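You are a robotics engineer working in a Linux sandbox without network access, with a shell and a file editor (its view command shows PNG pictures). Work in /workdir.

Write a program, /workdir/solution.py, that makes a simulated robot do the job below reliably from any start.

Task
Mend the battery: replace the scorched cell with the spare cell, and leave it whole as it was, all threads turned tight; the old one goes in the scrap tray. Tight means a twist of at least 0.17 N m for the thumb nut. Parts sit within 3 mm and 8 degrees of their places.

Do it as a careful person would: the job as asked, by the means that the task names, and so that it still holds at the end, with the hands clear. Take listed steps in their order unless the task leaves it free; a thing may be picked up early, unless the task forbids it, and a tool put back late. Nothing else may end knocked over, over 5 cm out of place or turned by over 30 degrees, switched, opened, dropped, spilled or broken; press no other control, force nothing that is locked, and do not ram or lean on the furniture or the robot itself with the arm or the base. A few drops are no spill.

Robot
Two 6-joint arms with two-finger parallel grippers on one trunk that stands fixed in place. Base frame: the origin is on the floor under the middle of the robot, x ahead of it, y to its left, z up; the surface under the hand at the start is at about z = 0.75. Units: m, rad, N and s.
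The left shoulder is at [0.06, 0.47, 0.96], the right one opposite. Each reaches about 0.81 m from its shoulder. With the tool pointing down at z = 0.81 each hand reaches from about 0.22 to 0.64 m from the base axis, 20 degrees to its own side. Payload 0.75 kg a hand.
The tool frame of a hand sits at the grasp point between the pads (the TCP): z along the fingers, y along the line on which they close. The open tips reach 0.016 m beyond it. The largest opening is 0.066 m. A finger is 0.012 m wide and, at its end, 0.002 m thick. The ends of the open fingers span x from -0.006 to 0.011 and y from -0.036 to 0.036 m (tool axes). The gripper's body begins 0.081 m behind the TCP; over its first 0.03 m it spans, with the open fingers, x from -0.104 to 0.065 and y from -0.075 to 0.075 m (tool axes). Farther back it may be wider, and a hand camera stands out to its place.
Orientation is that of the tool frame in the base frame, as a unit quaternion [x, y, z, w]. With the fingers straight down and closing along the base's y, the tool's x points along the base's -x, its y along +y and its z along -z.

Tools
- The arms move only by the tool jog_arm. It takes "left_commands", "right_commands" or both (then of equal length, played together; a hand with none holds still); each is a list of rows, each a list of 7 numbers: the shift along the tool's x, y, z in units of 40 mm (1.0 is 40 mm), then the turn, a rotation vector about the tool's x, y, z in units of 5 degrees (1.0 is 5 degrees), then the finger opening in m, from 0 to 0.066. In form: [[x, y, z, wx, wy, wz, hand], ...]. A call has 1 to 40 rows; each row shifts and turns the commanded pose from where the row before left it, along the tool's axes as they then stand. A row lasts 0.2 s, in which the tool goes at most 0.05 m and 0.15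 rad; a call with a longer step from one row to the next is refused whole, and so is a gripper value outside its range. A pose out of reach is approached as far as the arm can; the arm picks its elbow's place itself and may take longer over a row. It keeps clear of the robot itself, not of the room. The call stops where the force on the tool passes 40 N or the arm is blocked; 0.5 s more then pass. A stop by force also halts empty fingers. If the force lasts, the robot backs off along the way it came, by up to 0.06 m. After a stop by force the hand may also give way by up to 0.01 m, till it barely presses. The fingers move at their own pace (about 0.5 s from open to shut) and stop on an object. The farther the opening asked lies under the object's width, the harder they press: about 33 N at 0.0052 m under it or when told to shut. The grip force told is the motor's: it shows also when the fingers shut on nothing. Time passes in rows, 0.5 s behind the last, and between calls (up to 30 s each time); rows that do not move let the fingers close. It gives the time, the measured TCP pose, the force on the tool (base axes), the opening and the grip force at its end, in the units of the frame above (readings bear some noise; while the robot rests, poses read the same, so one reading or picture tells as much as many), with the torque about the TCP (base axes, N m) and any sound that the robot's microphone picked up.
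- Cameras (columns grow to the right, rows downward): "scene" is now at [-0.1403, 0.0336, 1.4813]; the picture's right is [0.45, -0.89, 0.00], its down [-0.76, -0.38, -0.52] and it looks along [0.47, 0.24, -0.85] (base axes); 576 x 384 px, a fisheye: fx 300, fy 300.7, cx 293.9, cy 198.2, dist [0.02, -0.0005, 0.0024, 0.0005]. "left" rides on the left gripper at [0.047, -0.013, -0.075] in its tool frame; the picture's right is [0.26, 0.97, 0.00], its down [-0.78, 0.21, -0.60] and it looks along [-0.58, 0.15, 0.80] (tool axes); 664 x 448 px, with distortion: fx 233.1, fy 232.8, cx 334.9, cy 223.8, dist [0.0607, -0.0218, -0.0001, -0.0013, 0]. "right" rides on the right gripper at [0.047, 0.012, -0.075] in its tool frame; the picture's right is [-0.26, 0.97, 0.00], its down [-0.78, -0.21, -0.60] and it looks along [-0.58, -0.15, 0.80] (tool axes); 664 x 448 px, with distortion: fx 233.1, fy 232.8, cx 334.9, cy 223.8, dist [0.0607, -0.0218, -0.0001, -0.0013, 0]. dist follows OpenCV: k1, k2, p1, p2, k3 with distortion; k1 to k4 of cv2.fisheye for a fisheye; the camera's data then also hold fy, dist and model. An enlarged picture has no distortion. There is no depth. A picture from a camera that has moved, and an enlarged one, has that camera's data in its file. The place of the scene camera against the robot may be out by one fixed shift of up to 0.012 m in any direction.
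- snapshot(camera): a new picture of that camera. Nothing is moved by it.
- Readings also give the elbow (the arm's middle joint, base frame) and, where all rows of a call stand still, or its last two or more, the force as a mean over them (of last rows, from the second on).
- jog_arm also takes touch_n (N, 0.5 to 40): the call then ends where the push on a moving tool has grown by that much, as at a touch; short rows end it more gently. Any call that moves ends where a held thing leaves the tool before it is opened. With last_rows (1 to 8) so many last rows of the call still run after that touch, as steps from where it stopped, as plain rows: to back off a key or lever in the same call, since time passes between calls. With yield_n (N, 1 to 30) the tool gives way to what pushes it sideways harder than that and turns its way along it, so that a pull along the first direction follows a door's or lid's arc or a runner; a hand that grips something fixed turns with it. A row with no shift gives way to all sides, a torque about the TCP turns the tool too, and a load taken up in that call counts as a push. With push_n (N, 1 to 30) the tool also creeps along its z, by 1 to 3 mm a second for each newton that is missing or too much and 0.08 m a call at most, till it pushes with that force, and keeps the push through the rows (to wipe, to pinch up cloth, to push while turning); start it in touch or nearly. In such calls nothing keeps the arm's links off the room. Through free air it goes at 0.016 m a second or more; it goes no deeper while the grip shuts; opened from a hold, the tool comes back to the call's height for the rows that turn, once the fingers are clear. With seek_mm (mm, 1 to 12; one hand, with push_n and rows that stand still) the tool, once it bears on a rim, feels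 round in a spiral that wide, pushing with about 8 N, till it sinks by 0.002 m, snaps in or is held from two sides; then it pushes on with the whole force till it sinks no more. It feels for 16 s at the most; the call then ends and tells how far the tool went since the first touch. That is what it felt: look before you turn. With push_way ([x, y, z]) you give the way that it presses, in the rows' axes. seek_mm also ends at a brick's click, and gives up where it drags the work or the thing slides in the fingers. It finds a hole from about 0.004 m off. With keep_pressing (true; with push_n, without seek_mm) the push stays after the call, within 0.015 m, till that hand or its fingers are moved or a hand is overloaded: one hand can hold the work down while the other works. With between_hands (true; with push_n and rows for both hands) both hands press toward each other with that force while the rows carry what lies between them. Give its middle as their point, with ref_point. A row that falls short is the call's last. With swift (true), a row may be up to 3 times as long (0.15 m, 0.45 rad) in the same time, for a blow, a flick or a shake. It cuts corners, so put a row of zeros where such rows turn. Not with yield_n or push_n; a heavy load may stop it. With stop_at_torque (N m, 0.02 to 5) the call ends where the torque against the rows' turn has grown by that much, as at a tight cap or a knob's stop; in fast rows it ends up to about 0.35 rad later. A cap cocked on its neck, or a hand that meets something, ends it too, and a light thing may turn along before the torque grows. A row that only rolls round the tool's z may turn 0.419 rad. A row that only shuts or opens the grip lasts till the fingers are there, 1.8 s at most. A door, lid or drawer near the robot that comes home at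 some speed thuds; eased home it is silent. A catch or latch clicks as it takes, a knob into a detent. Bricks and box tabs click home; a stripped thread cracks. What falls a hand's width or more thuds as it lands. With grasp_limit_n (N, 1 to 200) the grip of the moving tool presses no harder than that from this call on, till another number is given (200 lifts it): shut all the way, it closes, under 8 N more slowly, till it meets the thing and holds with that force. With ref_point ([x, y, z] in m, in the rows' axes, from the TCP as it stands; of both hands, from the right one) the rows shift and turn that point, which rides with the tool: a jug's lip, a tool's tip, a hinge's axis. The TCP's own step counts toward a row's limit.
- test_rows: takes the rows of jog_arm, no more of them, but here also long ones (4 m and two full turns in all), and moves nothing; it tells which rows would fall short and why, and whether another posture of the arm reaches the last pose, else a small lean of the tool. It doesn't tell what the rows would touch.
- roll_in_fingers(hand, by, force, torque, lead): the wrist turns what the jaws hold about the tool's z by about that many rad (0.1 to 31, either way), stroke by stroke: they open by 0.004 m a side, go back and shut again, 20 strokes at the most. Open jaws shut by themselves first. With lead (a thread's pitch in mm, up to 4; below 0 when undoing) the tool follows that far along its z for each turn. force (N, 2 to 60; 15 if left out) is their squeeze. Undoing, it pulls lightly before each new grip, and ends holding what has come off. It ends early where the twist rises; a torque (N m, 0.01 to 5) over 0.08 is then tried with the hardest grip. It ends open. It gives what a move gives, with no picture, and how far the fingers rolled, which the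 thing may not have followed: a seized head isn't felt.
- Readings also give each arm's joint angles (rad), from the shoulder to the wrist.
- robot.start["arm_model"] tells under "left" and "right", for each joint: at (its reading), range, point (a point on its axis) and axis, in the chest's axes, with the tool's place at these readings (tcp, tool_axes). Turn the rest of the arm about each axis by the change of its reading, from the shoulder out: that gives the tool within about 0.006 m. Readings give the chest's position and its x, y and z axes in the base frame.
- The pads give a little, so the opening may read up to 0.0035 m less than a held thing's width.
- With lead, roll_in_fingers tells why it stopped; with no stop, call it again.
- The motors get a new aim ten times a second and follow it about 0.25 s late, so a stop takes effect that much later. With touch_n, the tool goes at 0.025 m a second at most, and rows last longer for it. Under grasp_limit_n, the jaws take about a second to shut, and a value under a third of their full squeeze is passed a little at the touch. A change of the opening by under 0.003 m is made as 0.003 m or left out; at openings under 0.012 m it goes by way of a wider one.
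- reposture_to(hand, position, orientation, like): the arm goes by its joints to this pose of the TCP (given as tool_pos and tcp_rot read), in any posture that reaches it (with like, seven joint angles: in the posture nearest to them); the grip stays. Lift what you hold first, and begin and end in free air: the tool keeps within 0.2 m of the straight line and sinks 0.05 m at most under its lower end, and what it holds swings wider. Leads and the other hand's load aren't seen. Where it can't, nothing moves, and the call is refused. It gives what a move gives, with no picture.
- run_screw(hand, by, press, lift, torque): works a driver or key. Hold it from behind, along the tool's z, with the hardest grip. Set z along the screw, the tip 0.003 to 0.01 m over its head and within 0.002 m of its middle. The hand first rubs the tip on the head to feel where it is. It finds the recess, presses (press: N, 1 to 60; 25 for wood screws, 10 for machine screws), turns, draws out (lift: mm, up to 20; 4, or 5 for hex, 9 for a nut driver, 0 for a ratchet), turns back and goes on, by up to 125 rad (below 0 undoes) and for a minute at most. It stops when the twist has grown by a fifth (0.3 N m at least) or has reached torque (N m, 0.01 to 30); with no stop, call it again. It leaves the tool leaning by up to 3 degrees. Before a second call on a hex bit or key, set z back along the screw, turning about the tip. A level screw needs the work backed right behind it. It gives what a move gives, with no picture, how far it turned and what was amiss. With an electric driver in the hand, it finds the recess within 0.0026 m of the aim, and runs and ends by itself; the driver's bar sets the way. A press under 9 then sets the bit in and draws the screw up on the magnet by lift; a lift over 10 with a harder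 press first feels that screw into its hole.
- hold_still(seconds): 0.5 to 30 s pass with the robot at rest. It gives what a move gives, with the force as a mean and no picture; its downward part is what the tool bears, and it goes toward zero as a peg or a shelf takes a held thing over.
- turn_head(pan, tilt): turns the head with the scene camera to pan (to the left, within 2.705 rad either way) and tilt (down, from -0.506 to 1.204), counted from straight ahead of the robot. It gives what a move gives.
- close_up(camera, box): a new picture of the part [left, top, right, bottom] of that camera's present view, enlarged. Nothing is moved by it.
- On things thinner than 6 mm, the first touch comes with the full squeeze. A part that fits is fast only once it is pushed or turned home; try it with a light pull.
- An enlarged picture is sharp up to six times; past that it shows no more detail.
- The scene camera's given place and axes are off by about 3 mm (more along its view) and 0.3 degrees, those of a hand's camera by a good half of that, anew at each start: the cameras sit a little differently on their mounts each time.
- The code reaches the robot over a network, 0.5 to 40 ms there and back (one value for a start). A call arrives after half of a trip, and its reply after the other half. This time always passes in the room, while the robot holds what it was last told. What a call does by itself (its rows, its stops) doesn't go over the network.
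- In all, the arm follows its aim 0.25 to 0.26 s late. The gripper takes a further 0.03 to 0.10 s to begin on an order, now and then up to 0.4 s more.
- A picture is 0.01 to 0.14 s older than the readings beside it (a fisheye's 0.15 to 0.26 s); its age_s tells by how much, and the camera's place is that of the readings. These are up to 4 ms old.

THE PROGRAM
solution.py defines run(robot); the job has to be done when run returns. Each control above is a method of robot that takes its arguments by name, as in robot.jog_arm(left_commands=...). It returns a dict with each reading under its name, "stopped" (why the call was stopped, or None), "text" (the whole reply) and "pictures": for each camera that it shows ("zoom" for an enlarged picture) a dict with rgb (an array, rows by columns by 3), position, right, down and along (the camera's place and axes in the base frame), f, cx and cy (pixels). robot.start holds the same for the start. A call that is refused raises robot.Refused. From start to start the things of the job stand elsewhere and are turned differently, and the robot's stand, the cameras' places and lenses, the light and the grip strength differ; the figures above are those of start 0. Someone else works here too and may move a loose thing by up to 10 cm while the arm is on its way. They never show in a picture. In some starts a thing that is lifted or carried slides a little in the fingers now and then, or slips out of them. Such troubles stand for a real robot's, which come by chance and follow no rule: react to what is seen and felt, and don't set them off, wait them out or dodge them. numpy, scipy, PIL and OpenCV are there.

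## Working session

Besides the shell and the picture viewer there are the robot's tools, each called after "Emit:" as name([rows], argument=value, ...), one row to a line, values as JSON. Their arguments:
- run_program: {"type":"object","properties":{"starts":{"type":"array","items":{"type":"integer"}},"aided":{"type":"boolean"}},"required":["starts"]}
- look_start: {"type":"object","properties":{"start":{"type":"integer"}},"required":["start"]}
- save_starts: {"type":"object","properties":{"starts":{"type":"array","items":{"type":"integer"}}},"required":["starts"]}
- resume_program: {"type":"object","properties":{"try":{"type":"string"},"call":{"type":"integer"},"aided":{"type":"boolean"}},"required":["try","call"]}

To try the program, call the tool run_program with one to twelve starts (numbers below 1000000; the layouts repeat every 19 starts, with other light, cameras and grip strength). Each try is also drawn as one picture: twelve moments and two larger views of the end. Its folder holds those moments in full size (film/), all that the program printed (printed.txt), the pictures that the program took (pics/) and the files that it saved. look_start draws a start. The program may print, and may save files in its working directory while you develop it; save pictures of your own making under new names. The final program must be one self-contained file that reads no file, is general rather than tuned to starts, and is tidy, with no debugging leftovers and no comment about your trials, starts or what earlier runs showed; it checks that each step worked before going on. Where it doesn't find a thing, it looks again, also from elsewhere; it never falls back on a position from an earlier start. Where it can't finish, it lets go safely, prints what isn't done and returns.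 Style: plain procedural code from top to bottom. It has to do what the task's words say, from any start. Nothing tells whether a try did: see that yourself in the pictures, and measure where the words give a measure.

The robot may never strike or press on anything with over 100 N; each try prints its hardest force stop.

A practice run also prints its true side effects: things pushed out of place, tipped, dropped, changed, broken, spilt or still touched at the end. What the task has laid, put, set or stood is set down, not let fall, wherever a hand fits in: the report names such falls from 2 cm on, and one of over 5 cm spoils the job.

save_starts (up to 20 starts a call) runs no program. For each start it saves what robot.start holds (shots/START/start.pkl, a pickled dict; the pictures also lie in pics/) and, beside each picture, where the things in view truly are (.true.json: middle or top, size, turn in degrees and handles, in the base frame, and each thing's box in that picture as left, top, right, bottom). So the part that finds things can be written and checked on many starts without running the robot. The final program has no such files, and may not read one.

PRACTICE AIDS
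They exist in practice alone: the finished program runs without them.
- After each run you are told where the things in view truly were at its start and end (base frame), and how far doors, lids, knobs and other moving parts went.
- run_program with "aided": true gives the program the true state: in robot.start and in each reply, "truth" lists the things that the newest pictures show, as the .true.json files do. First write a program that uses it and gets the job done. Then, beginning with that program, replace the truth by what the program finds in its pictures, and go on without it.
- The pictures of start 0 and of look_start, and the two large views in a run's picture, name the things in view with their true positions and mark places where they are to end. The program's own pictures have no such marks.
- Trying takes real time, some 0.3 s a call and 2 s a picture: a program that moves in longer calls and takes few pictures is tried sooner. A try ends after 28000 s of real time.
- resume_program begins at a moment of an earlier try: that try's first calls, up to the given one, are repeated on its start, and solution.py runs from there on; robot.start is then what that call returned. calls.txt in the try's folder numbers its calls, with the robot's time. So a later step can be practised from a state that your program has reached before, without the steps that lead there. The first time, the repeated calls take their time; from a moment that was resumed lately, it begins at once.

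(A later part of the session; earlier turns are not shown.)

Emit:
run_program(starts=[335,336,337,338,339,340,341,344,347,350,352,359])

```text
start 335: the program ran to its end; ended at 684 s after 572 calls; force stops 0; side effects: none; picture: runs/047_start335/film.png
truly, at the start (base frame, m): spare cell middle [0.448, 0.082, 0.761], turned -96.0 degrees; contact board middle [0.35, -0.11, 0.842], turned -90.0 degrees; pack cover middle [0.35, -0.11, 0.837], turned -90.0 degrees; thumb nut middle [0.35, -0.022, 0.848], turned -90.0 degrees; thumb nut middle [0.35, -0.198, 0.848], turned -90.0 degrees; scrap top [0.319, 0.231, 0.754], turned -57.0 degrees; scrap tray middle [0.319, 0.231, 0.764], turned -57.0 degrees; battery pack holder middle [0.35, -0.11, 0.801], turned -90.0 degrees; motor power cord middle [0.513, 0.242, 0.758]; repair board middle [0.33, -0.08, 0.76], turned -90.0 degrees; table tennis ball middle [0.587, -0.18, 0.816], turned -90.0 degrees; small plastic cup middle [0.587, -0.18, 0.774], turned -90.0 degrees; bench power switch middle [0.525, 0.45, 0.781], turned to 10.0 degrees (shut -10.0, open 10.0); white free wire middle [0.665, 0.042, 0.767]; yellow link wire middle [0.581, -0.094, 0.755]; single-board computer middle [0.689, 0.094, 0.758], turned -78.0 degrees
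truly, at the end (base frame, m): lithium cell middle [0.35, -0.049, 0.798], turned -89.0 degrees; lithium cell middle [0.35, -0.087, 0.798], turned -89.0 degrees; spare cell middle [0.35, -0.124, 0.798], turned 147.0 degrees; contact board middle [0.351, -0.106, 0.842], turned -89.0 degrees; pack cover middle [0.351, -0.105, 0.837], turned -89.0 degrees; thumb nut middle [0.349, -0.018, 0.848], turned 21.0 degrees; thumb nut middle [0.351, -0.194, 0.848], turned 173.0 degrees; scorched cell middle [0.316, 0.229, 0.763], turned 33.0 degrees; scrap top [0.319, 0.231, 0.754], turned -57.0 degrees; battery pack leaflet middle [0.32, -0.527, 0.883], turned -82.0 degrees; scrap tray middle [0.319, 0.231, 0.764], turned -57.0 degrees; battery pack holder middle [0.35, -0.106, 0.801], turned -89.0 degrees; repair board middle [0.331, -0.078, 0.76], turned -90.0 degrees; motor power cord middle [0.513, 0.242, 0.758]
truly, parts that move: bench power switch turns from -10 (shut) to 10 (open) degrees: 10 at the start, 10 to 10 on the way, 10 at the end; motor shaft turns from 0 (shut) to 360 (open) degrees: 0 at the start, 0 to 0 on the way, 0 at the end

start 336: the program ran to its end; ended at 635 s after 562 calls; force stops 0; side effects: none; picture: runs/047_start336/film.png
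truly, at the start (base frame, m): lithium cell middle [0.4, -0.191, 0.798], turned -90.0 degrees; spare cell middle [0.432, -0.04, 0.788], turned -29.0 degrees; lithium cell middle [0.4, -0.267, 0.798], turned -90.0 degrees; contact board middle [0.4, -0.21, 0.842], turned -90.0 degrees; pack cover middle [0.4, -0.21, 0.837], turned -90.0 degrees; thumb nut middle [0.4, -0.122, 0.848], turned -90.0 degrees; thumb nut middle [0.4, -0.298, 0.848], turned -90.0 degrees; scorched cell middle [0.4, -0.229, 0.798], turned -90.0 degrees; scrap top [0.398, 0.142, 0.754], turned -85.0 degrees; battery pack holder middle [0.4, -0.21, 0.801], turned -90.0 degrees; repair board middle [0.38, -0.18, 0.76], turned -90.0 degrees; table tennis ball middle [0.637, -0.28, 0.816], turned -90.0 degrees; scrap tray middle [0.398, 0.142, 0.764], turned -85.0 degrees; small plastic cup middle [0.637, -0.28, 0.774], turned -90.0 degrees; yellow link wire middle [0.631, -0.194, 0.755]; white return wire middle [0.638, -0.172, 0.754]
truly, at the end (base frame, m): lithium cell middle [0.401, -0.19, 0.798], turned -89.0 degrees; spare cell middle [0.402, -0.228, 0.798], turned 13.0 degrees; lithium cell middle [0.402, -0.266, 0.798], turned -89.0 degrees; contact board middle [0.402, -0.209, 0.842], turned -89.0 degrees; pack cover middle [0.402, -0.21, 0.837], turned -89.0 degrees; thumb nut middle [0.399, -0.121, 0.848], turned 1.0 degrees; thumb nut middle [0.403, -0.297, 0.848], turned 126.0 degrees; scorched cell middle [0.4, 0.139, 0.763], turned 5.0 degrees; scrap top [0.398, 0.142, 0.754], turned -85.0 degrees; battery pack holder middle [0.401, -0.209, 0.801], turned -89.0 degrees; repair board middle [0.381, -0.179, 0.76], turned -90.0 degrees; battery pack leaflet middle [0.384,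 -0.613, 0.883], turned -93.0 degrees; scrap tray middle [0.398, 0.142, 0.764], turned -85.0 degrees
truly, parts that move: bench power switch turns from -10 (shut) to 10 (open) degrees: 10 at the start, 10 to 10 on the way, 10 at the end

start 337: the program ran to its end; ended at 820 s after 756 calls; force stops 0; side effects: none; picture: runs/047_start337/film.png
truly, at the start (base frame, m): spare cell middle [0.366, -0.012, 0.788], turned 66.0 degrees; contact board middle [0.4, -0.16, 0.842], turned -90.0 degrees; pack cover middle [0.4, -0.16, 0.837], turned -90.0 degrees; thumb nut middle [0.4, -0.072, 0.848], turned -90.0 degrees; thumb nut middle [0.4, -0.248, 0.848], turned -90.0 degrees; scrap top [0.352, 0.167, 0.754], turned -69.0 degrees; scrap tray middle [0.352, 0.167, 0.764], turned -69.0 degrees; repair board middle [0.38, -0.13, 0.76], turned -90.0 degrees; battery pack holder middle [0.4, -0.16, 0.801], turned -90.0 degrees; barrel power plug middle [0.57, -0.003, 0.761], turned -124.0 degrees; motor power cord middle [0.563, 0.192, 0.758]; barrel power jack middle [0.596, -0.021, 0.76], turned -124.0 degrees; red spare wire middle [0.63, -0.016, 0.759]; orange extension wire middle [0.634, -0.017, 0.76]; brown extension wire middle [0.635, -0.019, 0.76]; table tennis ball middle [0.637, -0.23, 0.816], turned -90.0 degrees
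truly, at the end (base frame, m): spare cell middle [0.401, -0.176, 0.798], turned 72.0 degrees; lithium cell middle [0.402, -0.213, 0.798], turned -88.0 degrees; contact board middle [0.4, -0.157, 0.842], turned -88.0 degrees; pack cover middle [0.4, -0.157, 0.837], turned -88.0 degrees; thumb nut middle [0.398, -0.069, 0.848], turned -11.0 degrees; thumb nut middle [0.403, -0.245, 0.848], turned -63.0 degrees; scorched cell middle [0.352, 0.165, 0.763], turned -159.0 degrees; scrap top [0.352, 0.167, 0.754], turned -69.0 degrees; scrap tray middle [0.352, 0.167, 0.764], turned -69.0 degrees; battery pack holder middle [0.4, -0.157, 0.801], turned -88.0 degrees; battery pack leaflet middle [0.365, -0.625, 0.883], turned -88.0 degrees; repair board middle [0.382, -0.128, 0.76], turned -90.0 degrees
truly, parts that move: bench power switch turns from -10 (shut) to 10 (open) degrees: 10 at the start, 10 to 10 on the way, 10 at the end
Trouble: the right arm was stopped in row 6 (right hand): the held thing left the tool; the commanded pose is now the measured one.
Trouble: the right arm was stopped in row 6 (right hand): the held thing left the tool; the commanded pose is now the measured one.
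Trouble: the right arm was stopped in row 7 (right hand): the held thing left the tool; the commanded pose is now the measured one.
Trouble: the right arm was stopped in row 7 (right hand): the held thing left the tool; the commanded pose is now the measured one.
Trouble: the board does not go down into its place.

start 338: the program ran to its end; ended at 729 s after 599 calls; force stops 0; side effects: none; picture: runs/047_start338/film.png
truly, at the start (base frame, m): spare cell middle [0.451, -0.023, 0.759], turned -91.0 degrees; contact board middle [0.35, -0.16, 0.842], turned -90.0 degrees; pack cover middle [0.35, -0.16, 0.837], turned -90.0 degrees; thumb nut middle [0.35, -0.072, 0.848], turned -90.0 degrees; thumb nut middle [0.35, -0.248, 0.848], turned -90.0 degrees; scrap top [0.252, 0.208, 0.754], turned -76.0 degrees; scrap tray middle [0.252, 0.208, 0.764], turned -76.0 degrees; barrel power plug middle [0.52, -0.003, 0.761], turned -125.0 degrees; motor power cord middle [0.513, 0.192, 0.758]; battery pack holder middle [0.35, -0.16, 0.801], turned -90.0 degrees; repair board middle [0.33, -0.13, 0.76], turned -90.0 degrees; barrel power jack middle [0.546, -0.021, 0.76], turned -125.0 degrees; red spare wire middle [0.579, -0.016, 0.759]; table tennis ball middle [0.587, -0.23, 0.816], turned -90.0 degrees; orange extension wire middle [0.584, -0.017, 0.76]; brown extension wire middle [0.585, -0.019, 0.76]
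truly, at the end (base frame, m): lithium cell middle [0.351, -0.101, 0.798], turned -89.0 degrees; lithium cell middle [0.352, -0.139, 0.798], turned -89.0 degrees; spare cell middle [0.353, -0.177, 0.798], turned 95.0 degrees; lithium cell middle [0.354, -0.215, 0.798], turned -89.0 degrees; contact board middle [0.353, -0.158, 0.842], turned -89.0 degrees; pack cover middle [0.353, -0.158, 0.837], turned -89.0 degrees; thumb nut middle [0.351, -0.07, 0.848], turned 13.0 degrees; thumb nut middle [0.355, -0.246, 0.848], turned -129.0 degrees; scorched cell middle [0.253, 0.209, 0.763], turned 14.0 degrees; scrap top [0.252, 0.208, 0.754], turned -76.0 degrees; scrap tray middle [0.252, 0.208, 0.764], turned -76.0 degrees; battery pack leaflet middle [0.28, -0.592, 0.883], turned -90.0 degrees; battery pack holder middle [0.353, -0.158, 0.801], turned -89.0 degrees; repair board middle [0.331, -0.128, 0.76], turned -90.0 degrees; motor power cord middle [0.513, 0.192, 0.758]; table tennis ball middle [0.587, -0.23, 0.816], turned -90.0 degrees
truly, parts that move: bench power switch turns from -10 (shut) to 10 (open) degrees: 10 at the start, 10 to 10 on the way, 10 at the end; motor shaft turns from 0 (shut) to 360 (open) degrees: 0 at the start, 0 to 0 on the way, 0 at the end

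start 339: the program ran to its end; ended at 642 s after 556 calls; force stops 0; side effects: none; picture: runs/047_start339/film.png
truly, at the start (base frame, m): lithium cell middle [0.45, -0.103, 0.798], turned -90.0 degrees; lithium cell middle [0.45, -0.141, 0.798], turned -90.0 degrees; spare cell middle [0.461, 0.045, 0.788], turned -17.0 degrees; lithium cell middle [0.45, -0.217, 0.798], turned -90.0 degrees; contact board middle [0.45, -0.16, 0.842], turned -90.0 degrees; pack cover middle [0.45, -0.16, 0.837], turned -90.0 degrees; thumb nut middle [0.45, -0.072, 0.848], turned -90.0 degrees; thumb nut middle [0.45, -0.248, 0.848], turned -90.0 degrees; scorched cell middle [0.45, -0.179, 0.798], turned -90.0 degrees; scrap top [0.393, 0.189, 0.754], turned -73.0 degrees; battery pack holder middle [0.45, -0.16, 0.801], turned -90.0 degrees; repair board middle [0.43, -0.13, 0.76], turned -90.0 degrees; scrap tray middle [0.393, 0.189, 0.764], turned -73.0 degrees; table tennis ball middle [0.687, -0.23, 0.816], turned -90.0 degrees; barrel power plug middle [0.62, -0.003, 0.761], turned -124.0 degrees; taped wire joint middle [0.641, -0.054, 0.755], turned -104.0 degrees
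truly, at the end (base frame, m): spare cell middle [0.449, -0.177, 0.798], turned -1.0 degrees; lithium cell middle [0.449, -0.214, 0.798], turned -89.0 degrees; contact board middle [0.448, -0.158, 0.842], turned -89.0 degrees; pack cover middle [0.448, -0.157, 0.837], turned -89.0 degrees; thumb nut middle [0.446, -0.069, 0.848], turned 13.0 degrees; thumb nut middle [0.45, -0.245, 0.848], turned -53.0 degrees; scorched cell middle [0.387, 0.203, 0.763], turned -162.0 degrees; scrap top [0.393, 0.189, 0.754], turned -73.0 degrees; scrap tray middle [0.393, 0.189, 0.764], turned -73.0 degrees; battery pack leaflet middle [0.411, -0.592, 0.883], turned -94.0 degrees; battery pack holder middle [0.448, -0.157, 0.801], turned -89.0 degrees; repair board middle [0.43, -0.129, 0.76], turned -90.0 degrees

start 340: the program ran to its end; ended at 1371 s after 1007 calls; force stops 0; side effects: bp base was pushed out of place; picture: runs/047_start340/film.png
truly, at the start (base frame, m): lithium cell middle [0.5, -0.091, 0.798], turned -90.0 degrees; spare cell middle [0.39, 0.052, 0.782], turned -13.0 degrees; lithium cell middle [0.5, -0.167, 0.798], turned -90.0 degrees; contact board middle [0.5, -0.11, 0.842], turned -90.0 degrees; pack cover middle [0.5, -0.11, 0.837], turned -90.0 degrees; thumb nut middle [0.5, -0.022, 0.848], turned -90.0 degrees; thumb nut middle [0.5, -0.198, 0.848], turned -90.0 degrees; scorched cell middle [0.5, -0.129, 0.798], turned -90.0 degrees; scrap top [0.476, 0.214, 0.754], turned -79.0 degrees; battery pack holder middle [0.5, -0.11, 0.801], turned -90.0 degrees; repair board middle [0.48, -0.08, 0.76], turned -90.0 degrees; scrap tray middle [0.476, 0.214, 0.764], turned -79.0 degrees
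truly, at the end (base frame, m): contact board middle [0.429, -0.047, 0.841], turned -157.0 degrees; pack cover middle [0.428, -0.048, 0.836], turned -158.0 degrees; thumb nut middle [0.51, -0.013, 0.848], turned -174.0 degrees; thumb nut middle [0.347, -0.081, 0.844], turned 54.0 degrees; scorched cell middle [0.474, 0.212, 0.763], turned 11.0 degrees; scrap top [0.476, 0.214, 0.754], turned -79.0 degrees; battery pack leaflet middle [0.484, -0.579, 0.883], turned -91.0 degrees; scrap tray middle [0.476, 0.214, 0.764], turned -79.0 degrees
Trouble: the right arm fell short.
Trouble: the left arm was stopped in row 3 (left hand): the held thing left the tool; the commanded pose is now the measured one.

start 341: the program ran to its end; ended at 1179 s after 808 calls; force stops 0; side effects: none; picture: runs/047_start341/film.png
truly, at the start (base frame, m): spare cell middle [0.389, 0.035, 0.788], turned 174.0 degrees; lithium cell middle [0.45, -0.167, 0.798], turned -90.0 degrees; contact board middle [0.45, -0.11, 0.842], turned -90.0 degrees; pack cover middle [0.45, -0.11, 0.837], turned -90.0 degrees; thumb nut middle [0.45, -0.022, 0.848], turned -90.0 degrees; thumb nut middle [0.45, -0.198, 0.848], turned -90.0 degrees; scrap top [0.453, 0.252, 0.754], turned -86.0 degrees; battery pack leaflet middle [0.436, -0.552, 0.883], turned -84.0 degrees; cleaning cloth middle [0.4, -0.918, 0.753], its own corners [[0.292, -0.827, 0.756], [0.307, -1.025, 0.754], [0.506, -1.009, 0.753], [0.491, -0.81, 0.753]], 100% lying open; scrap tray middle [0.453, 0.252, 0.764], turned -86.0 degrees; battery tester slider middle [0.608, -0.941, 0.779], slid to -0.0 (shut 0.0, open 0.012); repair board middle [0.43, -0.08, 0.76], turned -90.0 degrees; battery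 tester middle [0.63, -0.91, 0.767], turned -90.0 degrees; battery pack holder middle [0.45, -0.11, 0.801], turned -90.0 degrees
truly, at the end (base frame, m): spare cell middle [0.452, -0.118, 0.798], turned -163.0 degrees; lithium cell middle [0.451, -0.155, 0.798], turned -91.0 degrees; contact board middle [0.453, -0.098, 0.842], turned -91.0 degrees; pack cover middle [0.453, -0.098, 0.837], turned -91.0 degrees; thumb nut middle [0.454, -0.011, 0.848], turned -86.0 degrees; thumb nut middle [0.45, -0.187, 0.848], turned 169.0 degrees; scorched cell middle [0.45, 0.25, 0.763], turned -177.0 degrees; scrap top [0.453, 0.252, 0.754], turned -86.0 degrees; battery pack leaflet middle [0.436, -0.552, 0.883], turned -84.0 degrees; scrap tray middle [0.453, 0.252, 0.764], turned -86.0 degrees; battery pack holder middle [0.452, -0.099, 0.801], turned -91.0 degrees
truly, parts that move: battery tester slider slides from 0 (shut) to 12 (open) mm: -0 at the start, -0 to -0 on the way, -0 at the end; bench power switch turns from -10 (shut) to 10 (open) degrees: 10 at the start, 10 to 10 on the way, 10 at the end

start 344: the program ran to its end; ended at 1153 s after 779 calls; force stops 0; side effects: none; picture: runs/047_start344/film.png
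truly, at the start (base frame, m): lithium cell middle [0.45, -0.003, 0.798], turned -90.0 degrees; lithium cell middle [0.45, -0.041, 0.798], turned -90.0 degrees; spare cell middle [0.452, 0.113, 0.788], turned 120.0 degrees; lithium cell middle [0.45, -0.117, 0.798], turned -90.0 degrees; contact board middle [0.45, -0.06, 0.842], turned -90.0 degrees; pack cover middle [0.45, -0.06, 0.837], turned -90.0 degrees; thumb nut middle [0.45, 0.028, 0.848], turned -90.0 degrees; thumb nut middle [0.45, -0.148, 0.848], turned -90.0 degrees; scorched cell middle [0.45, -0.079, 0.798], turned -90.0 degrees; scrap top [0.375, 0.27, 0.754], turned -96.0 degrees; battery pack holder middle [0.45, -0.06, 0.801], turned -90.0 degrees; repair board middle [0.43, -0.03, 0.76], turned -90.0 degrees; scrap tray middle [0.375, 0.27, 0.764], turned -96.0 degrees
truly, at the end (base frame, m): lithium cell middle [0.46, -0.119, 0.798], turned -89.0 degrees; contact board middle [0.459, -0.062, 0.842], turned -89.0 degrees; pack cover middle [0.459, -0.062, 0.837], turned -89.0 degrees; thumb nut middle [0.457, 0.026, 0.848], turned -26.0 degrees; thumb nut middle [0.46, -0.15, 0.848], turned -5.0 degrees; scorched cell middle [0.375, 0.269, 0.763], turned 175.0 degrees; scrap top [0.377, 0.269, 0.754], turned -95.0 degrees; battery pack leaflet middle [0.429, -0.467, 0.883], turned -96.0 degrees; scrap tray middle [0.377, 0.269, 0.764], turned -95.0 degrees
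Trouble: the right arm was stopped in row 6 (right hand): the held thing left the tool; the commanded pose is now the measured one.

start 347: the program ran to its end; ended at 1201 s after 837 calls; force stops 0; side effects: none; picture: runs/047_start347/film.png
truly, at the start (base frame, m): lithium cell middle [0.45, -0.003, 0.798], turned -90.0 degrees; lithium cell middle [0.45, -0.041, 0.798], turned -90.0 degrees; spare cell middle [0.462, 0.115, 0.788], turned -81.0 degrees; lithium cell middle [0.45, -0.117, 0.798], turned -90.0 degrees; contact board middle [0.45, -0.06, 0.842], turned -90.0 degrees; pack cover middle [0.45, -0.06, 0.837], turned -90.0 degrees; thumb nut middle [0.45, 0.028, 0.848], turned -90.0 degrees; thumb nut middle [0.45, -0.148, 0.848], turned -90.0 degrees; scorched cell middle [0.45, -0.079, 0.798], turned -90.0 degrees; scrap top [0.397, 0.284, 0.754], turned -99.0 degrees; scrap tray middle [0.397, 0.284, 0.764], turned -99.0 degrees; battery pack holder middle [0.45, -0.06, 0.801], turned -90.0 degrees; repair board middle [0.43, -0.03, 0.76], turned -90.0 degrees; barrel power plug middle [0.62, 0.097, 0.761], turned -124.0 degrees; motor power cord middle [0.613, 0.292, 0.758]; barrel power jack middle [0.646, 0.079, 0.76], turned -124.0 degrees
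truly, at the end (base frame, m): lithium cell middle [0.462, -0.117, 0.798], turned -87.0 degrees; contact board middle [0.459, -0.06, 0.842], turned -88.0 degrees; pack cover middle [0.459, -0.06, 0.837], turned -88.0 degrees; thumb nut middle [0.456, 0.028, 0.848], turned 27.0 degrees; thumb nut middle [0.463, -0.148, 0.848], turned -122.0 degrees; scorched cell middle [0.408, 0.278, 0.763], turned 170.0 degrees; scrap top [0.398, 0.284, 0.754], turned -98.0 degrees; battery pack leaflet middle [0.435, -0.468, 0.883], turned -87.0 degrees; scrap tray middle [0.398, 0.284, 0.764], turned -98.0 degrees

start 350: the program ran to its end; ended at 659 s after 559 calls; force stops 0; side effects: none; picture: runs/047_start350/film.png
truly, at the start (base frame, m): lithium cell middle [0.4, 0.047, 0.798], turned -90.0 degrees; lithium cell middle [0.4, 0.009, 0.798], turned -90.0 degrees; spare cell middle [0.317, 0.079, 0.788], turned 47.0 degrees; contact board middle [0.4, -0.01, 0.842], turned -90.0 degrees; pack cover middle [0.4, -0.01, 0.837], turned -90.0 degrees; thumb nut middle [0.4, 0.078, 0.848], turned -90.0 degrees; thumb nut middle [0.4, -0.098, 0.848], turned -90.0 degrees; scrap top [0.331, 0.344, 0.754], turned -78.0 degrees; battery pack holder middle [0.4, -0.01, 0.801], turned -90.0 degrees; repair board middle [0.38, 0.02, 0.76], turned -90.0 degrees; scrap tray middle [0.331, 0.344, 0.764], turned -78.0 degrees; table tennis ball middle [0.637, -0.08, 0.816], turned -90.0 degrees; small plastic cup middle [0.637, -0.08, 0.774], turned -90.0 degrees; yellow link wire middle [0.631, 0.006, 0.755]; motor power cord middle [0.563, 0.342, 0.758]; barrel power plug middle [0.57, 0.147, 0.761], turned -124.0 degrees
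truly, at the end (base frame, m): contact board middle [0.4, -0.008, 0.842], turned -88.0 degrees; pack cover middle [0.399, -0.009, 0.837], turned -88.0 degrees; thumb nut middle [0.396, 0.079, 0.848], turned -74.0 degrees; thumb nut middle [0.403, -0.097, 0.848], turned -81.0 degrees; scorched cell middle [0.339, 0.346, 0.763], turned -168.0 degrees; scrap top [0.331, 0.344, 0.754], turned -78.0 degrees; battery pack leaflet middle [0.395, -0.467, 0.883], turned -91.0 degrees; scrap tray middle [0.331, 0.344, 0.764], turned -78.0 degrees

start 352: the program ran to its end; ended at 1263 s after 941 calls; force stops 0; side effects: none; picture: runs/047_start352/film.png
truly, at the start (base frame, m): lithium cell middle [0.45, -0.053, 0.798], turned -90.0 degrees; lithium cell middle [0.45, -0.091, 0.798], turned -90.0 degrees; spare cell middle [0.464, 0.154, 0.759], turned 180.0 degrees; lithium cell middle [0.45, -0.167, 0.798], turned -90.0 degrees; contact board middle [0.45, -0.11, 0.842], turned -90.0 degrees; pack cover middle [0.45, -0.11, 0.837], turned -90.0 degrees; thumb nut middle [0.45, -0.022, 0.848], turned -90.0 degrees; thumb nut middle [0.45, -0.198, 0.848], turned -90.0 degrees; scorched cell middle [0.45, -0.129, 0.798], turned -90.0 degrees; scrap top [0.403, 0.262, 0.754], turned -96.0 degrees; scrap tray middle [0.403, 0.262, 0.764], turned -96.0 degrees; repair board middle [0.43, -0.08, 0.76], turned -90.0 degrees; battery pack holder middle [0.45, -0.11, 0.801], turned -90.0 degrees; barrel power plug middle [0.62, 0.047, 0.761], turned -124.0 degrees; motor power cord middle [0.613, 0.242, 0.758]; barrel power jack middle [0.646, 0.029, 0.76], turned -124.0 degrees
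truly, at the end (base frame, m): spare cell middle [0.447, -0.126, 0.798], turned -79.0 degrees; lithium cell middle [0.448, -0.164, 0.798], turned -89.0 degrees; contact board middle [0.446, -0.107, 0.842], turned -87.0 degrees; pack cover middle [0.445, -0.107, 0.837], turned -87.0 degrees; thumb nut middle [0.441, -0.019, 0.848], turned -86.0 degrees; thumb nut middle [0.449, -0.195, 0.848], turned -1.0 degrees; scorched cell middle [0.399, 0.261, 0.763], turned 173.0 degrees; scrap top [0.403, 0.262, 0.754], turned -96.0 degrees; battery pack leaflet middle [0.442, -0.525, 0.883], turned -92.0 degrees; scrap tray middle [0.403, 0.262, 0.764], turned -96.0 degrees; battery pack holder middle [0.445, -0.107, 0.801], turned -87.0 degrees; repair board middle [0.434, -0.078, 0.76], turned -90.0 degrees

start 359: the program ran to its end; ended at 560 s after 371 calls; force stops 0; side effects: none; picture: runs/047_start359/film.png
truly, at the start (base frame, m): lithium cell middle [0.5, -0.053, 0.798], turned -90.0 degrees; lithium cell middle [0.5, -0.091, 0.798], turned -90.0 degrees; spare cell middle [0.39, 0.052, 0.782], turned -13.0 degrees; lithium cell middle [0.5, -0.167, 0.798], turned -90.0 degrees; contact board middle [0.5, -0.11, 0.842], turned -90.0 degrees; pack cover middle [0.5, -0.11, 0.837], turned -90.0 degrees; thumb nut middle [0.5, -0.022, 0.848], turned -90.0 degrees; thumb nut middle [0.5, -0.198, 0.848], turned -90.0 degrees; scorched cell middle [0.5, -0.129, 0.798], turned -90.0 degrees; scrap top [0.476, 0.214, 0.754], turned -79.0 degrees; scrap tray middle [0.476, 0.214, 0.764], turned -79.0 degrees; battery pack holder middle [0.5, -0.11, 0.801], turned -90.0 degrees; repair board middle [0.48, -0.08, 0.76], turned -90.0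 degrees; barrel power plug middle [0.67, 0.047, 0.761], turned -124.0 degrees; motor power cord middle [0.663, 0.242, 0.758]; barrel power jack middle [0.696, 0.029, 0.76], turned -124.0 degrees
truly, at the end (base frame, m): lithium cell middle [0.494, -0.049, 0.798], turned -88.0 degrees; lithium cell middle [0.495, -0.087, 0.798], turned -89.0 degrees; spare cell middle [0.39, 0.052, 0.782], turned -13.0 degrees; lithium cell middle [0.497, -0.162, 0.798], turned -89.0 degrees; contact board middle [0.496, -0.106, 0.842], turned -89.0 degrees; pack cover middle [0.496, -0.108, 0.851], turned -89.0 degrees; thumb nut middle [0.429, -0.065, 0.762], turned -143.0 degrees; thumb nut middle [0.432, -0.184, 0.762], turned 30.0 degrees; scorched cell middle [0.496, -0.124, 0.798], turned -89.0 degrees; scrap top [0.476, 0.214, 0.754], turned -79.0 degrees; battery pack leaflet middle [0.484, -0.579, 0.883], turned -91.0 degrees; scrap tray middle [0.476, 0.214, 0.764], turned -79.0 degrees
Trouble: the right arm was stopped in row 7 (right hand): the held thing left the tool; the commanded pose is now the measured one.
Trouble: the board is not where it was thought to be.
Trouble: the board is not where it was thought to be.
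Trouble: the board is not where it was thought to be.
Trouble: the board is not where it was thought to be.
Trouble: the board is not where it was thought to be.
Gave up, as it went wrong too often. Not done: take off the lid; find the scorched cell; lay the scorched cell in the tray; put in the spare cell; put the lid on; put on and tighten the nut on the black post; put on and tighten the nut on the red post.
```

```bash
cd /workdir && md5sum solution.py && ls runs/047_start340 && cat runs/047_start340/printed.txt && tail -60 runs/047_start340/calls.txt | cut -c1-200
```

```text
aa25574edc9af86b14d9ce2c4ef2d488  solution.py
calls.txt
film
film.png
pics
printed.txt
solution.py
Trouble: the right arm fell short.
Trouble: the left arm was stopped in row 3 (left hand): the held thing left the tool; the commanded pose is now the measured one.
948 1300.1 s jog_arm
949 1301.2 s jog_arm
950 1302.9 s jog_arm
951 1304.3 s jog_arm
952 1309.6 s jog_arm
953 1309.6 s snapshot
954 1309.7 s close_up
955 1315.6 s jog_arm
956 1315.6 s snapshot
957 1316.8 s jog_arm
958 1316.8 s snapshot
959 1318.7 s jog_arm
960 1318.7 s snapshot
961 1318.9 s close_up
962 1319.9 s jog_arm
963 1320.8 s jog_arm
964 1321.9 s jog_arm
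965 1322.8 s jog_arm
966 1323.7 s jog_arm
967 1324.6 s jog_arm
968 1325.5 s jog_arm
969 1326.5 s jog_arm
970 1327.4 s jog_arm
971 1328.5 s jog_arm
972 1329.6 s jog_arm
973 1330.8 s jog_arm
974 1331.9 s jog_arm
975 1333.0 s jog_arm
976 1334.1 s jog_arm
977 1335.2 s jog_arm
978 1336.3 s jog_arm
979 1337.4 s jog_arm
980 1338.6 s jog_arm
981 1339.7 s jog_arm
982 1340.8 s jog_arm
983 1341.9 s jog_arm
984 1343.0 s jog_arm
985 1343.9 s jog_arm
986 1344.8 s jog_arm
987 1345.8 s jog_arm
988 1351.5 s jog_arm
989 1351.5 s snapshot
990 1351.7 s close_up
991 1352.7 s jog_arm
992 1353.7 s jog_arm
993 1354.6 s jog_arm
994 1355.5 s jog_arm
995 1356.4 s jog_arm
996 1357.3 s jog_arm
997 1358.4 s jog_arm
998 1359.7 s jog_arm
999 1360.8 s jog_arm
1000 1361.9 s jog_arm
1001 1363.0 s jog_arm
1002 1363.9 s jog_arm
1003 1365.4 s jog_arm
1004 1365.4 s snapshot
1005 1365.7 s snapshot
1006 1365.9 s close_up
1007 1371.4 s jog_arm
```

View /workdir/runs/047_start340/film.png

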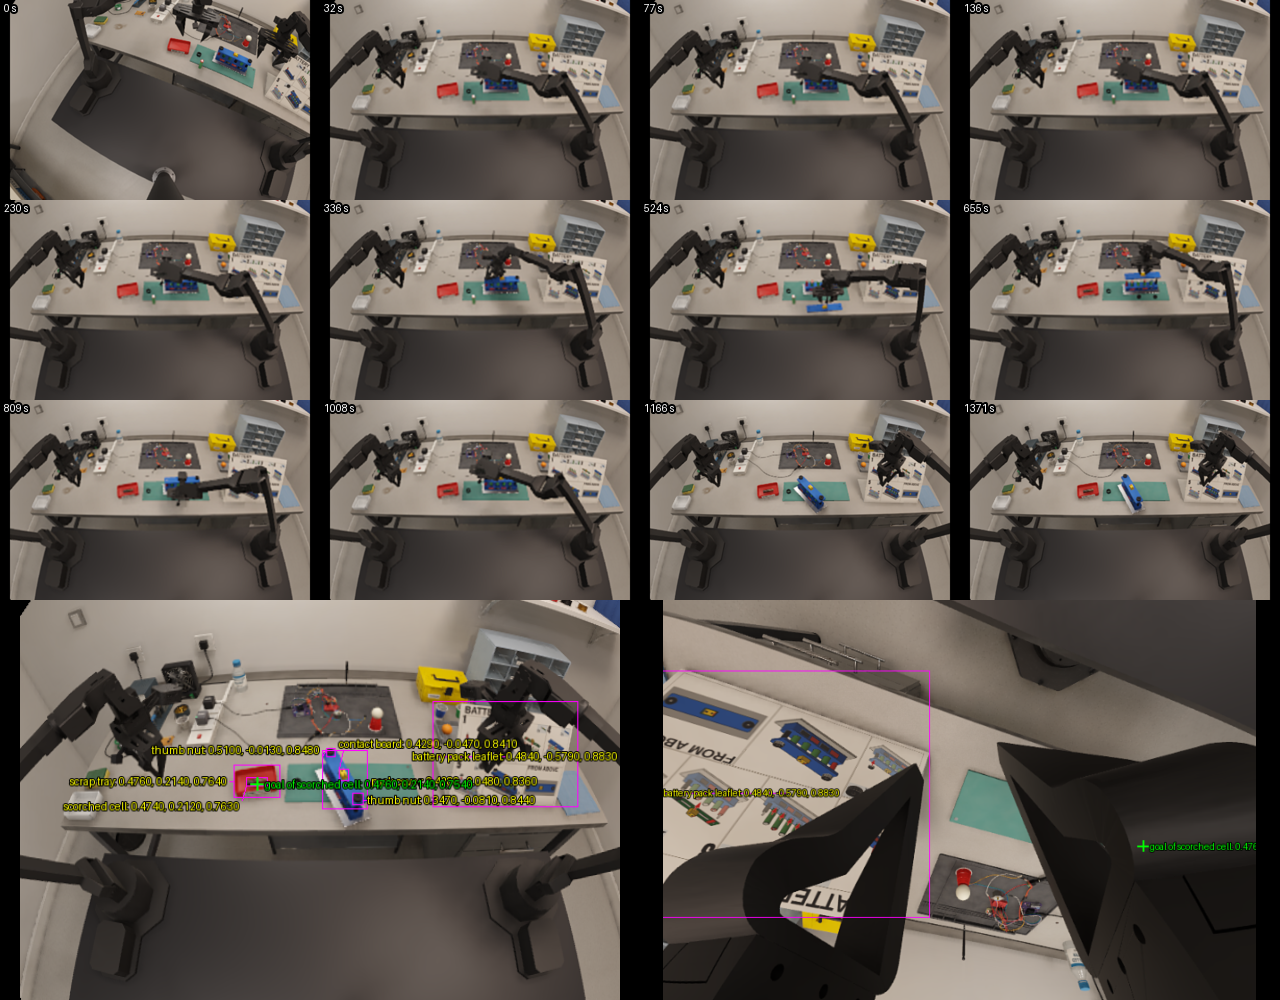

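```bash
cd /workdir && cat src/j_nuts.py src/k_job.py
```

```text
# ---------------------------------------------------------------- turning the nuts

THREAD, PITCH = 5.1 * MM, 1 * MM
TIGHT = 0.3  # N m as the wrist reads it: the 0.17 asked for, the wrist's own friction, and a margin
NOTCH, FIRM_NOTCHES = 5 * DEG, 7  # that reading is rough, so the hand goes on till its fingers slip round the nut
ON_THE_STUD = [3, 3, 3, 2, 2, 0.01]
DANGLING = [3, 3, 3, 1, 1, 1]


def sweep(side, name, tilt, first, last, step=0.41, **options):
    """Takes the hand round the nut from one yaw to another. Tells whether it got there."""
    if not tilt:
        return roll(side, last - first, step, **options)
    yaws = np.linspace(first, last, int(abs(last - first) / (0.3 * step)) + 2)[1:]
    holds = ARMS[side]["gap"] == 0
    # Going round in a cone tends to walk the pack away, so the hand leans back to where the nut belongs.
    back = (NOW["home"] @ inv(at("holder")) @ at(name) - at(name))[:2, 3]
    down = 1.5 * MM * (last < first)  # a loose nut must stay on its stud to take the thread
    T = nudge(at(name), holds * np.r_[np.clip(0.15 * back, -1.5 * MM, 1.5 * MM), -down, 0, 0, 0])
    return move(side, *[nut_hand(T, yaw, tilt) for yaw in yaws], touching=holds, **options)


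def on_its_stud(name, height):
    return at("holder") @ in_pack(NUTS[name], COVER_TOP + height / MM)


def off_its_seat(name):
    """How far a nut is beside its stud's axis, and how high over the cover."""
    x, y, z = carry(inv(on_its_stud(name, 0)), at(name)[:3, 3])
    return np.hypot(x, y), z


def take_anew(side, name, tilt, first, last):
    """Lets go of the nut, goes back round it and grips it again."""
    grip(side, OPENING["nut"])
    sweep(side, name, tilt, first, last)
    check(side, name, CLOSE, [at(name)[:3, 3]])
    place(name, on_its_stud(name, off_its_seat(name)[1]))
    T = nut_hand(at(name), last, tilt)
    if tilt or np.any(np.abs(between(at(side), T)) > np.repeat([1.5 * MM, 3 * DEG], 3)):
        settle(side, T, 1 * MM)
    grasp(side, name)


def comes_off(side, name):
    """Draws lightly at the held nut. Tells whether it leaves the stud, rather than take the pack along."""
    start, pack = at(side), at("holder")
    WORLD[name]["on"] = side
    move(side, above(start, 0.008), pace=0.004, touching=True)
    best_guess(dict(picture(side), close=True), "holder", [pack, at(side) @ inv(start) @ pack], NEAR, DANGLING)
    off = off_its_seat(name)[1] > THREAD + 2.5 * MM
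    place("holder", pack)
    if not off:
        move(side, start, touching=True)
        WORLD[name]["on"] = "holder"
    return off


def unscrew(name):
    """Turns a nut off its thread and lifts it."""
    side, tilt, low, high = turning_room(name, at(name))
    rise = (high - low) / (2 * np.pi) * PITCH
    reach(side, name, inv(at(name)) @ nut_hand(at(name), low, tilt))
    grasp(side, name)
    for risen in np.arange(off_its_seat(name)[1] + rise, 2 * THREAD, rise):
        sweep(side, name, tilt, low, high)
        place(name, on_its_stud(name, min(off_its_seat(name)[1] + rise, THREAD)))
        if tilt or risen > THREAD - PITCH:
            check(side, name, NEAR, [at(name)[:3, 3]], ON_THE_STUD)
            if (risen > THREAD + 0.4 * PITCH or off_its_seat(name)[0] > 1.5 * MM) and comes_off(side, name):
                return lift((side, tilt), name)
            place(name, on_its_stud(name, min(off_its_seat(name)[1], THREAD)))
        take_anew(side, name, tilt, high, low)
    raise Mishap(f"the {name} does not come off")


def twist(side, tilt):
    """The torque with which the hand tightens."""
    return -(NOW[side + "_wrist_torque"] @ reading(side)[:3, 2]) / np.cos(tilt)


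def yaw_of(side, near):
    """The hand's yaw, within half a turn of near."""
    return near + heading(about_z(-near) @ np.cross(at(side)[:3, 1], UP))


def tighten(side, name, tilt):
    """Turns a nut that the hand holds on its stud down and tight."""
    low, high = turning_room(name, at(name), [side], [tilt])[2:]
    yaw, firm = yaw_of(side, (low + high) / 2), 0
    if np.linalg.norm(between(at(side), nut_hand(at(name), yaw, tilt))[3:]) > 6 * DEG and comes_off(side, name):
        lift((side, tilt), name)
        raise Mishap(f"the {name} has swung in the fingers")
    for _ in range(int(2 * THREAD / PITCH * 2 * np.pi / (high - low))):
        height, fall = off_its_seat(name)[1], (yaw - low) / (2 * np.pi) * PITCH
        step = 0.41 if height - fall > 1.2 * PITCH else 0.14
        free = sweep(side, name, tilt, yaw, low, step, stop_at_torque=0.13)
        yaw = low if free else yaw_of(side, (low + high) / 2)
        place(name, on_its_stud(name, max(height - fall, 0)))
        while not free and yaw > low and firm < FIRM_NOTCHES:
            sweep(side, name, tilt, yaw, yaw - NOTCH)
            yaw -= NOTCH
            if firm or twist(side, tilt) > TIGHT:
                firm += 1
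        if firm == FIRM_NOTCHES:
            break
        if height > THREAD - 0.5 * PITCH:
            check(side, name, NEAR, [at(name)[:3, 3]], ON_THE_STUD)
            beside, height = off_its_seat(name)
            if max(beside, height - THREAD) > 1.3 * MM and comes_off(side, name):
                lift((side, tilt), name)
                raise Mishap(f"the {name} did not take the thread")
            place(name, on_its_stud(name, min(height, THREAD)))
        take_anew(side, name, tilt, yaw, high)
        yaw = high
    place(name, on_its_stud(name, 0))
    release(side, name)
    if firm < FIRM_NOTCHES:
        raise Mishap(f"the {name} did not get tight")


# ---------------------------------------------------------------- the job

def put_aside(name):
    if WORLD[name]["on"] or WORLD[name]["fallen"]:
        release(bring(name, lambda: aside(name)), name)


def keep_room_for_the_lid():
    """Sets a place aside for the lid, so that the nuts are not put there."""
    seat = plan("board", aside("board"))[3]
    WORLD["room for the lid"] = dict(T=at("mat") @ seat, solid=[prism("any", 25, 105, 0, 10)])


def take_off(nut):
    if WORLD[nut]["on"] == "holder":
        unscrew(nut)
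    put_aside(nut)


def take_off_the_lid():
    WORLD.pop("room for the lid", None)
    put_aside("board")


def greenness(view, name):
    """How green the side of a cell in the pack is that faces the camera."""
    middle = at(name)[:3, 3]
    facing = heading(camera_pose(view)[:3, 3] - middle)
    X = [middle + about_z(facing + a) @ [CELL_RADIUS * MM, 0, z * MM] for a in (-0.5, 0, 0.5) for z in range(4, 22, 2)]
    rgb = cv2.remap(view["rgb"], np.float32([project(view, A(X))]), None, cv2.INTER_LINEAR)[0]
    return np.median((rgb[:, 1] - rgb[:, 0]) / (rgb.sum(1) + 30))


def find_scorched():
    """Names the cell that is not green like the others."""
    for view in outlooks():
        view = close_up(view["node"], at("holder")[:3, 3] + 0.05 * UP, 0.11)
        (least, name), (next_least, _) = sorted((greenness(view, name), name) for name in CELLS)[:2]
        if next_least > 0.08 and least < 0.3 * next_least:
            WORLD["scorched cell"] = dict(WORLD.pop(name), shape=cell_shape(scorched=True))
            WORLD["spare cell"]["seat"] = WORLD["scorched cell"]["seat"]
            return
    raise Mishap("no cell looks scorched")


def in_the_tray():
    """The goals for the old cell: lying along the tray, near its middle."""
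    return [("tray", lying(carry(at("tray"), [x, 0, 0.004]), heading(at("tray")[:3, 0]) + way * DEG), 10 * abs(x))
            for x in (-0.015, 0, 0.015) for way in (-25, 0, 25, 155, 180, 205)]


def scrap_the_old_cell():
    name = "scorched cell"
    if WORLD[name]["on"] or np.any(np.abs(carry(inv(at("tray")), at(name)[:3, 3])) > [0.055, 0.035, 0.022]):
        release(bring(name, in_the_tray), name)
    del WORLD[name]


def put_in(name):
    release(bring(name, lambda: [("holder", at("holder") @ WORLD[name]["seat"], 0)]), name)


def put_on(nut):
    if WORLD[nut]["on"] == "holder":
        side, tilt, _, high = turning_room(nut, at(nut))
        reach(side, nut, inv(at(nut)) @ nut_hand(at(nut), high, tilt))
        grasp(side, nut)
    else:
        put_aside(nut)
        bring(nut, lambda: [("holder", on_its_stud(nut, THREAD), 0)])
        side, tilt = WORLD[nut]["way"]
    tighten(side, nut, tilt)


def find_in_hand(side, name):
    """Measures a thing anew that may have slid or swung in the fingers."""
    was, pads = at(name), at(side) @ pose(A(PAD) * MM)
    poses = [pads @ pose(R=about_y(swing * DEG)) @ inv(pads) @ was @ pose([0, 0, slide * MM])
             for swing in range(-36, 37, 12) for slide in (-8, 0, 8)]
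    if not best_guess(dict(picture(side), close=True), name, poses):
        place(name, was)


def check_the_hands():
    """Finds out what the hands still carry, and opens those that carry nothing."""
    for side in SIDES:
        for name in load(side):
            if holding(side, name):
                find_in_hand(side, name)
            else:
                lose(name)
        if ARMS[side]["gap"] == 0 and not load(side):
            grip(side, min(NOW[side + "_finger_gap"] + 0.015, OPEN))


def take_hands_clear():
    check_the_hands()
    for side in SIDES:
        for name in load(side):
            put_aside(name)
        park(side)


STEPS = [("find the things", survey, []),
         ("measure the hands", measure_the_hands, []),
         ("find a place for the lid", keep_room_for_the_lid, []),
         *[(f"take off the {nut}", take_off, [nut]) for nut in NUTS],
         ("take off the lid", take_off_the_lid, []),
         ("find the scorched cell", find_scorched, []),
         ("lay the scorched cell in the tray", scrap_the_old_cell, []),
         ("put in the spare cell", put_in, ["spare cell"]),
         ("put the lid on", put_in, ["board"]),
         *[(f"put on and tighten the {nut}", put_on, [nut]) for nut in reversed(NUTS)]]


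def persist(step, arguments):
    """Does a step, and after a mishap takes it up again from where the things are then."""
    for setbacks in range(6):
        NOW["setbacks"] = setbacks
        try:
            if setbacks:
                check_the_hands()
                survey()
            return step(*arguments)
        except Mishap as mishap:
            print(f"Trouble: {mishap}.")
    raise Mishap("it went wrong too often")


def run(robot):
    to_do = list(STEPS)
    try:
        begin(robot)
        find_the_mat()
        add_the_things()
        while to_do:
            persist(*to_do[0][1:])
            to_do.pop(0)
    except (Mishap, robot.Refused) as reason:
        print(f"Gave up, as {reason}. Not done: {'; '.join(step[0] for step in to_do)}.")
    try:
        persist(take_hands_clear, [])
    except (Mishap, robot.Refused) as reason:
        print(f"The hands are not clear, as {reason}.")
```

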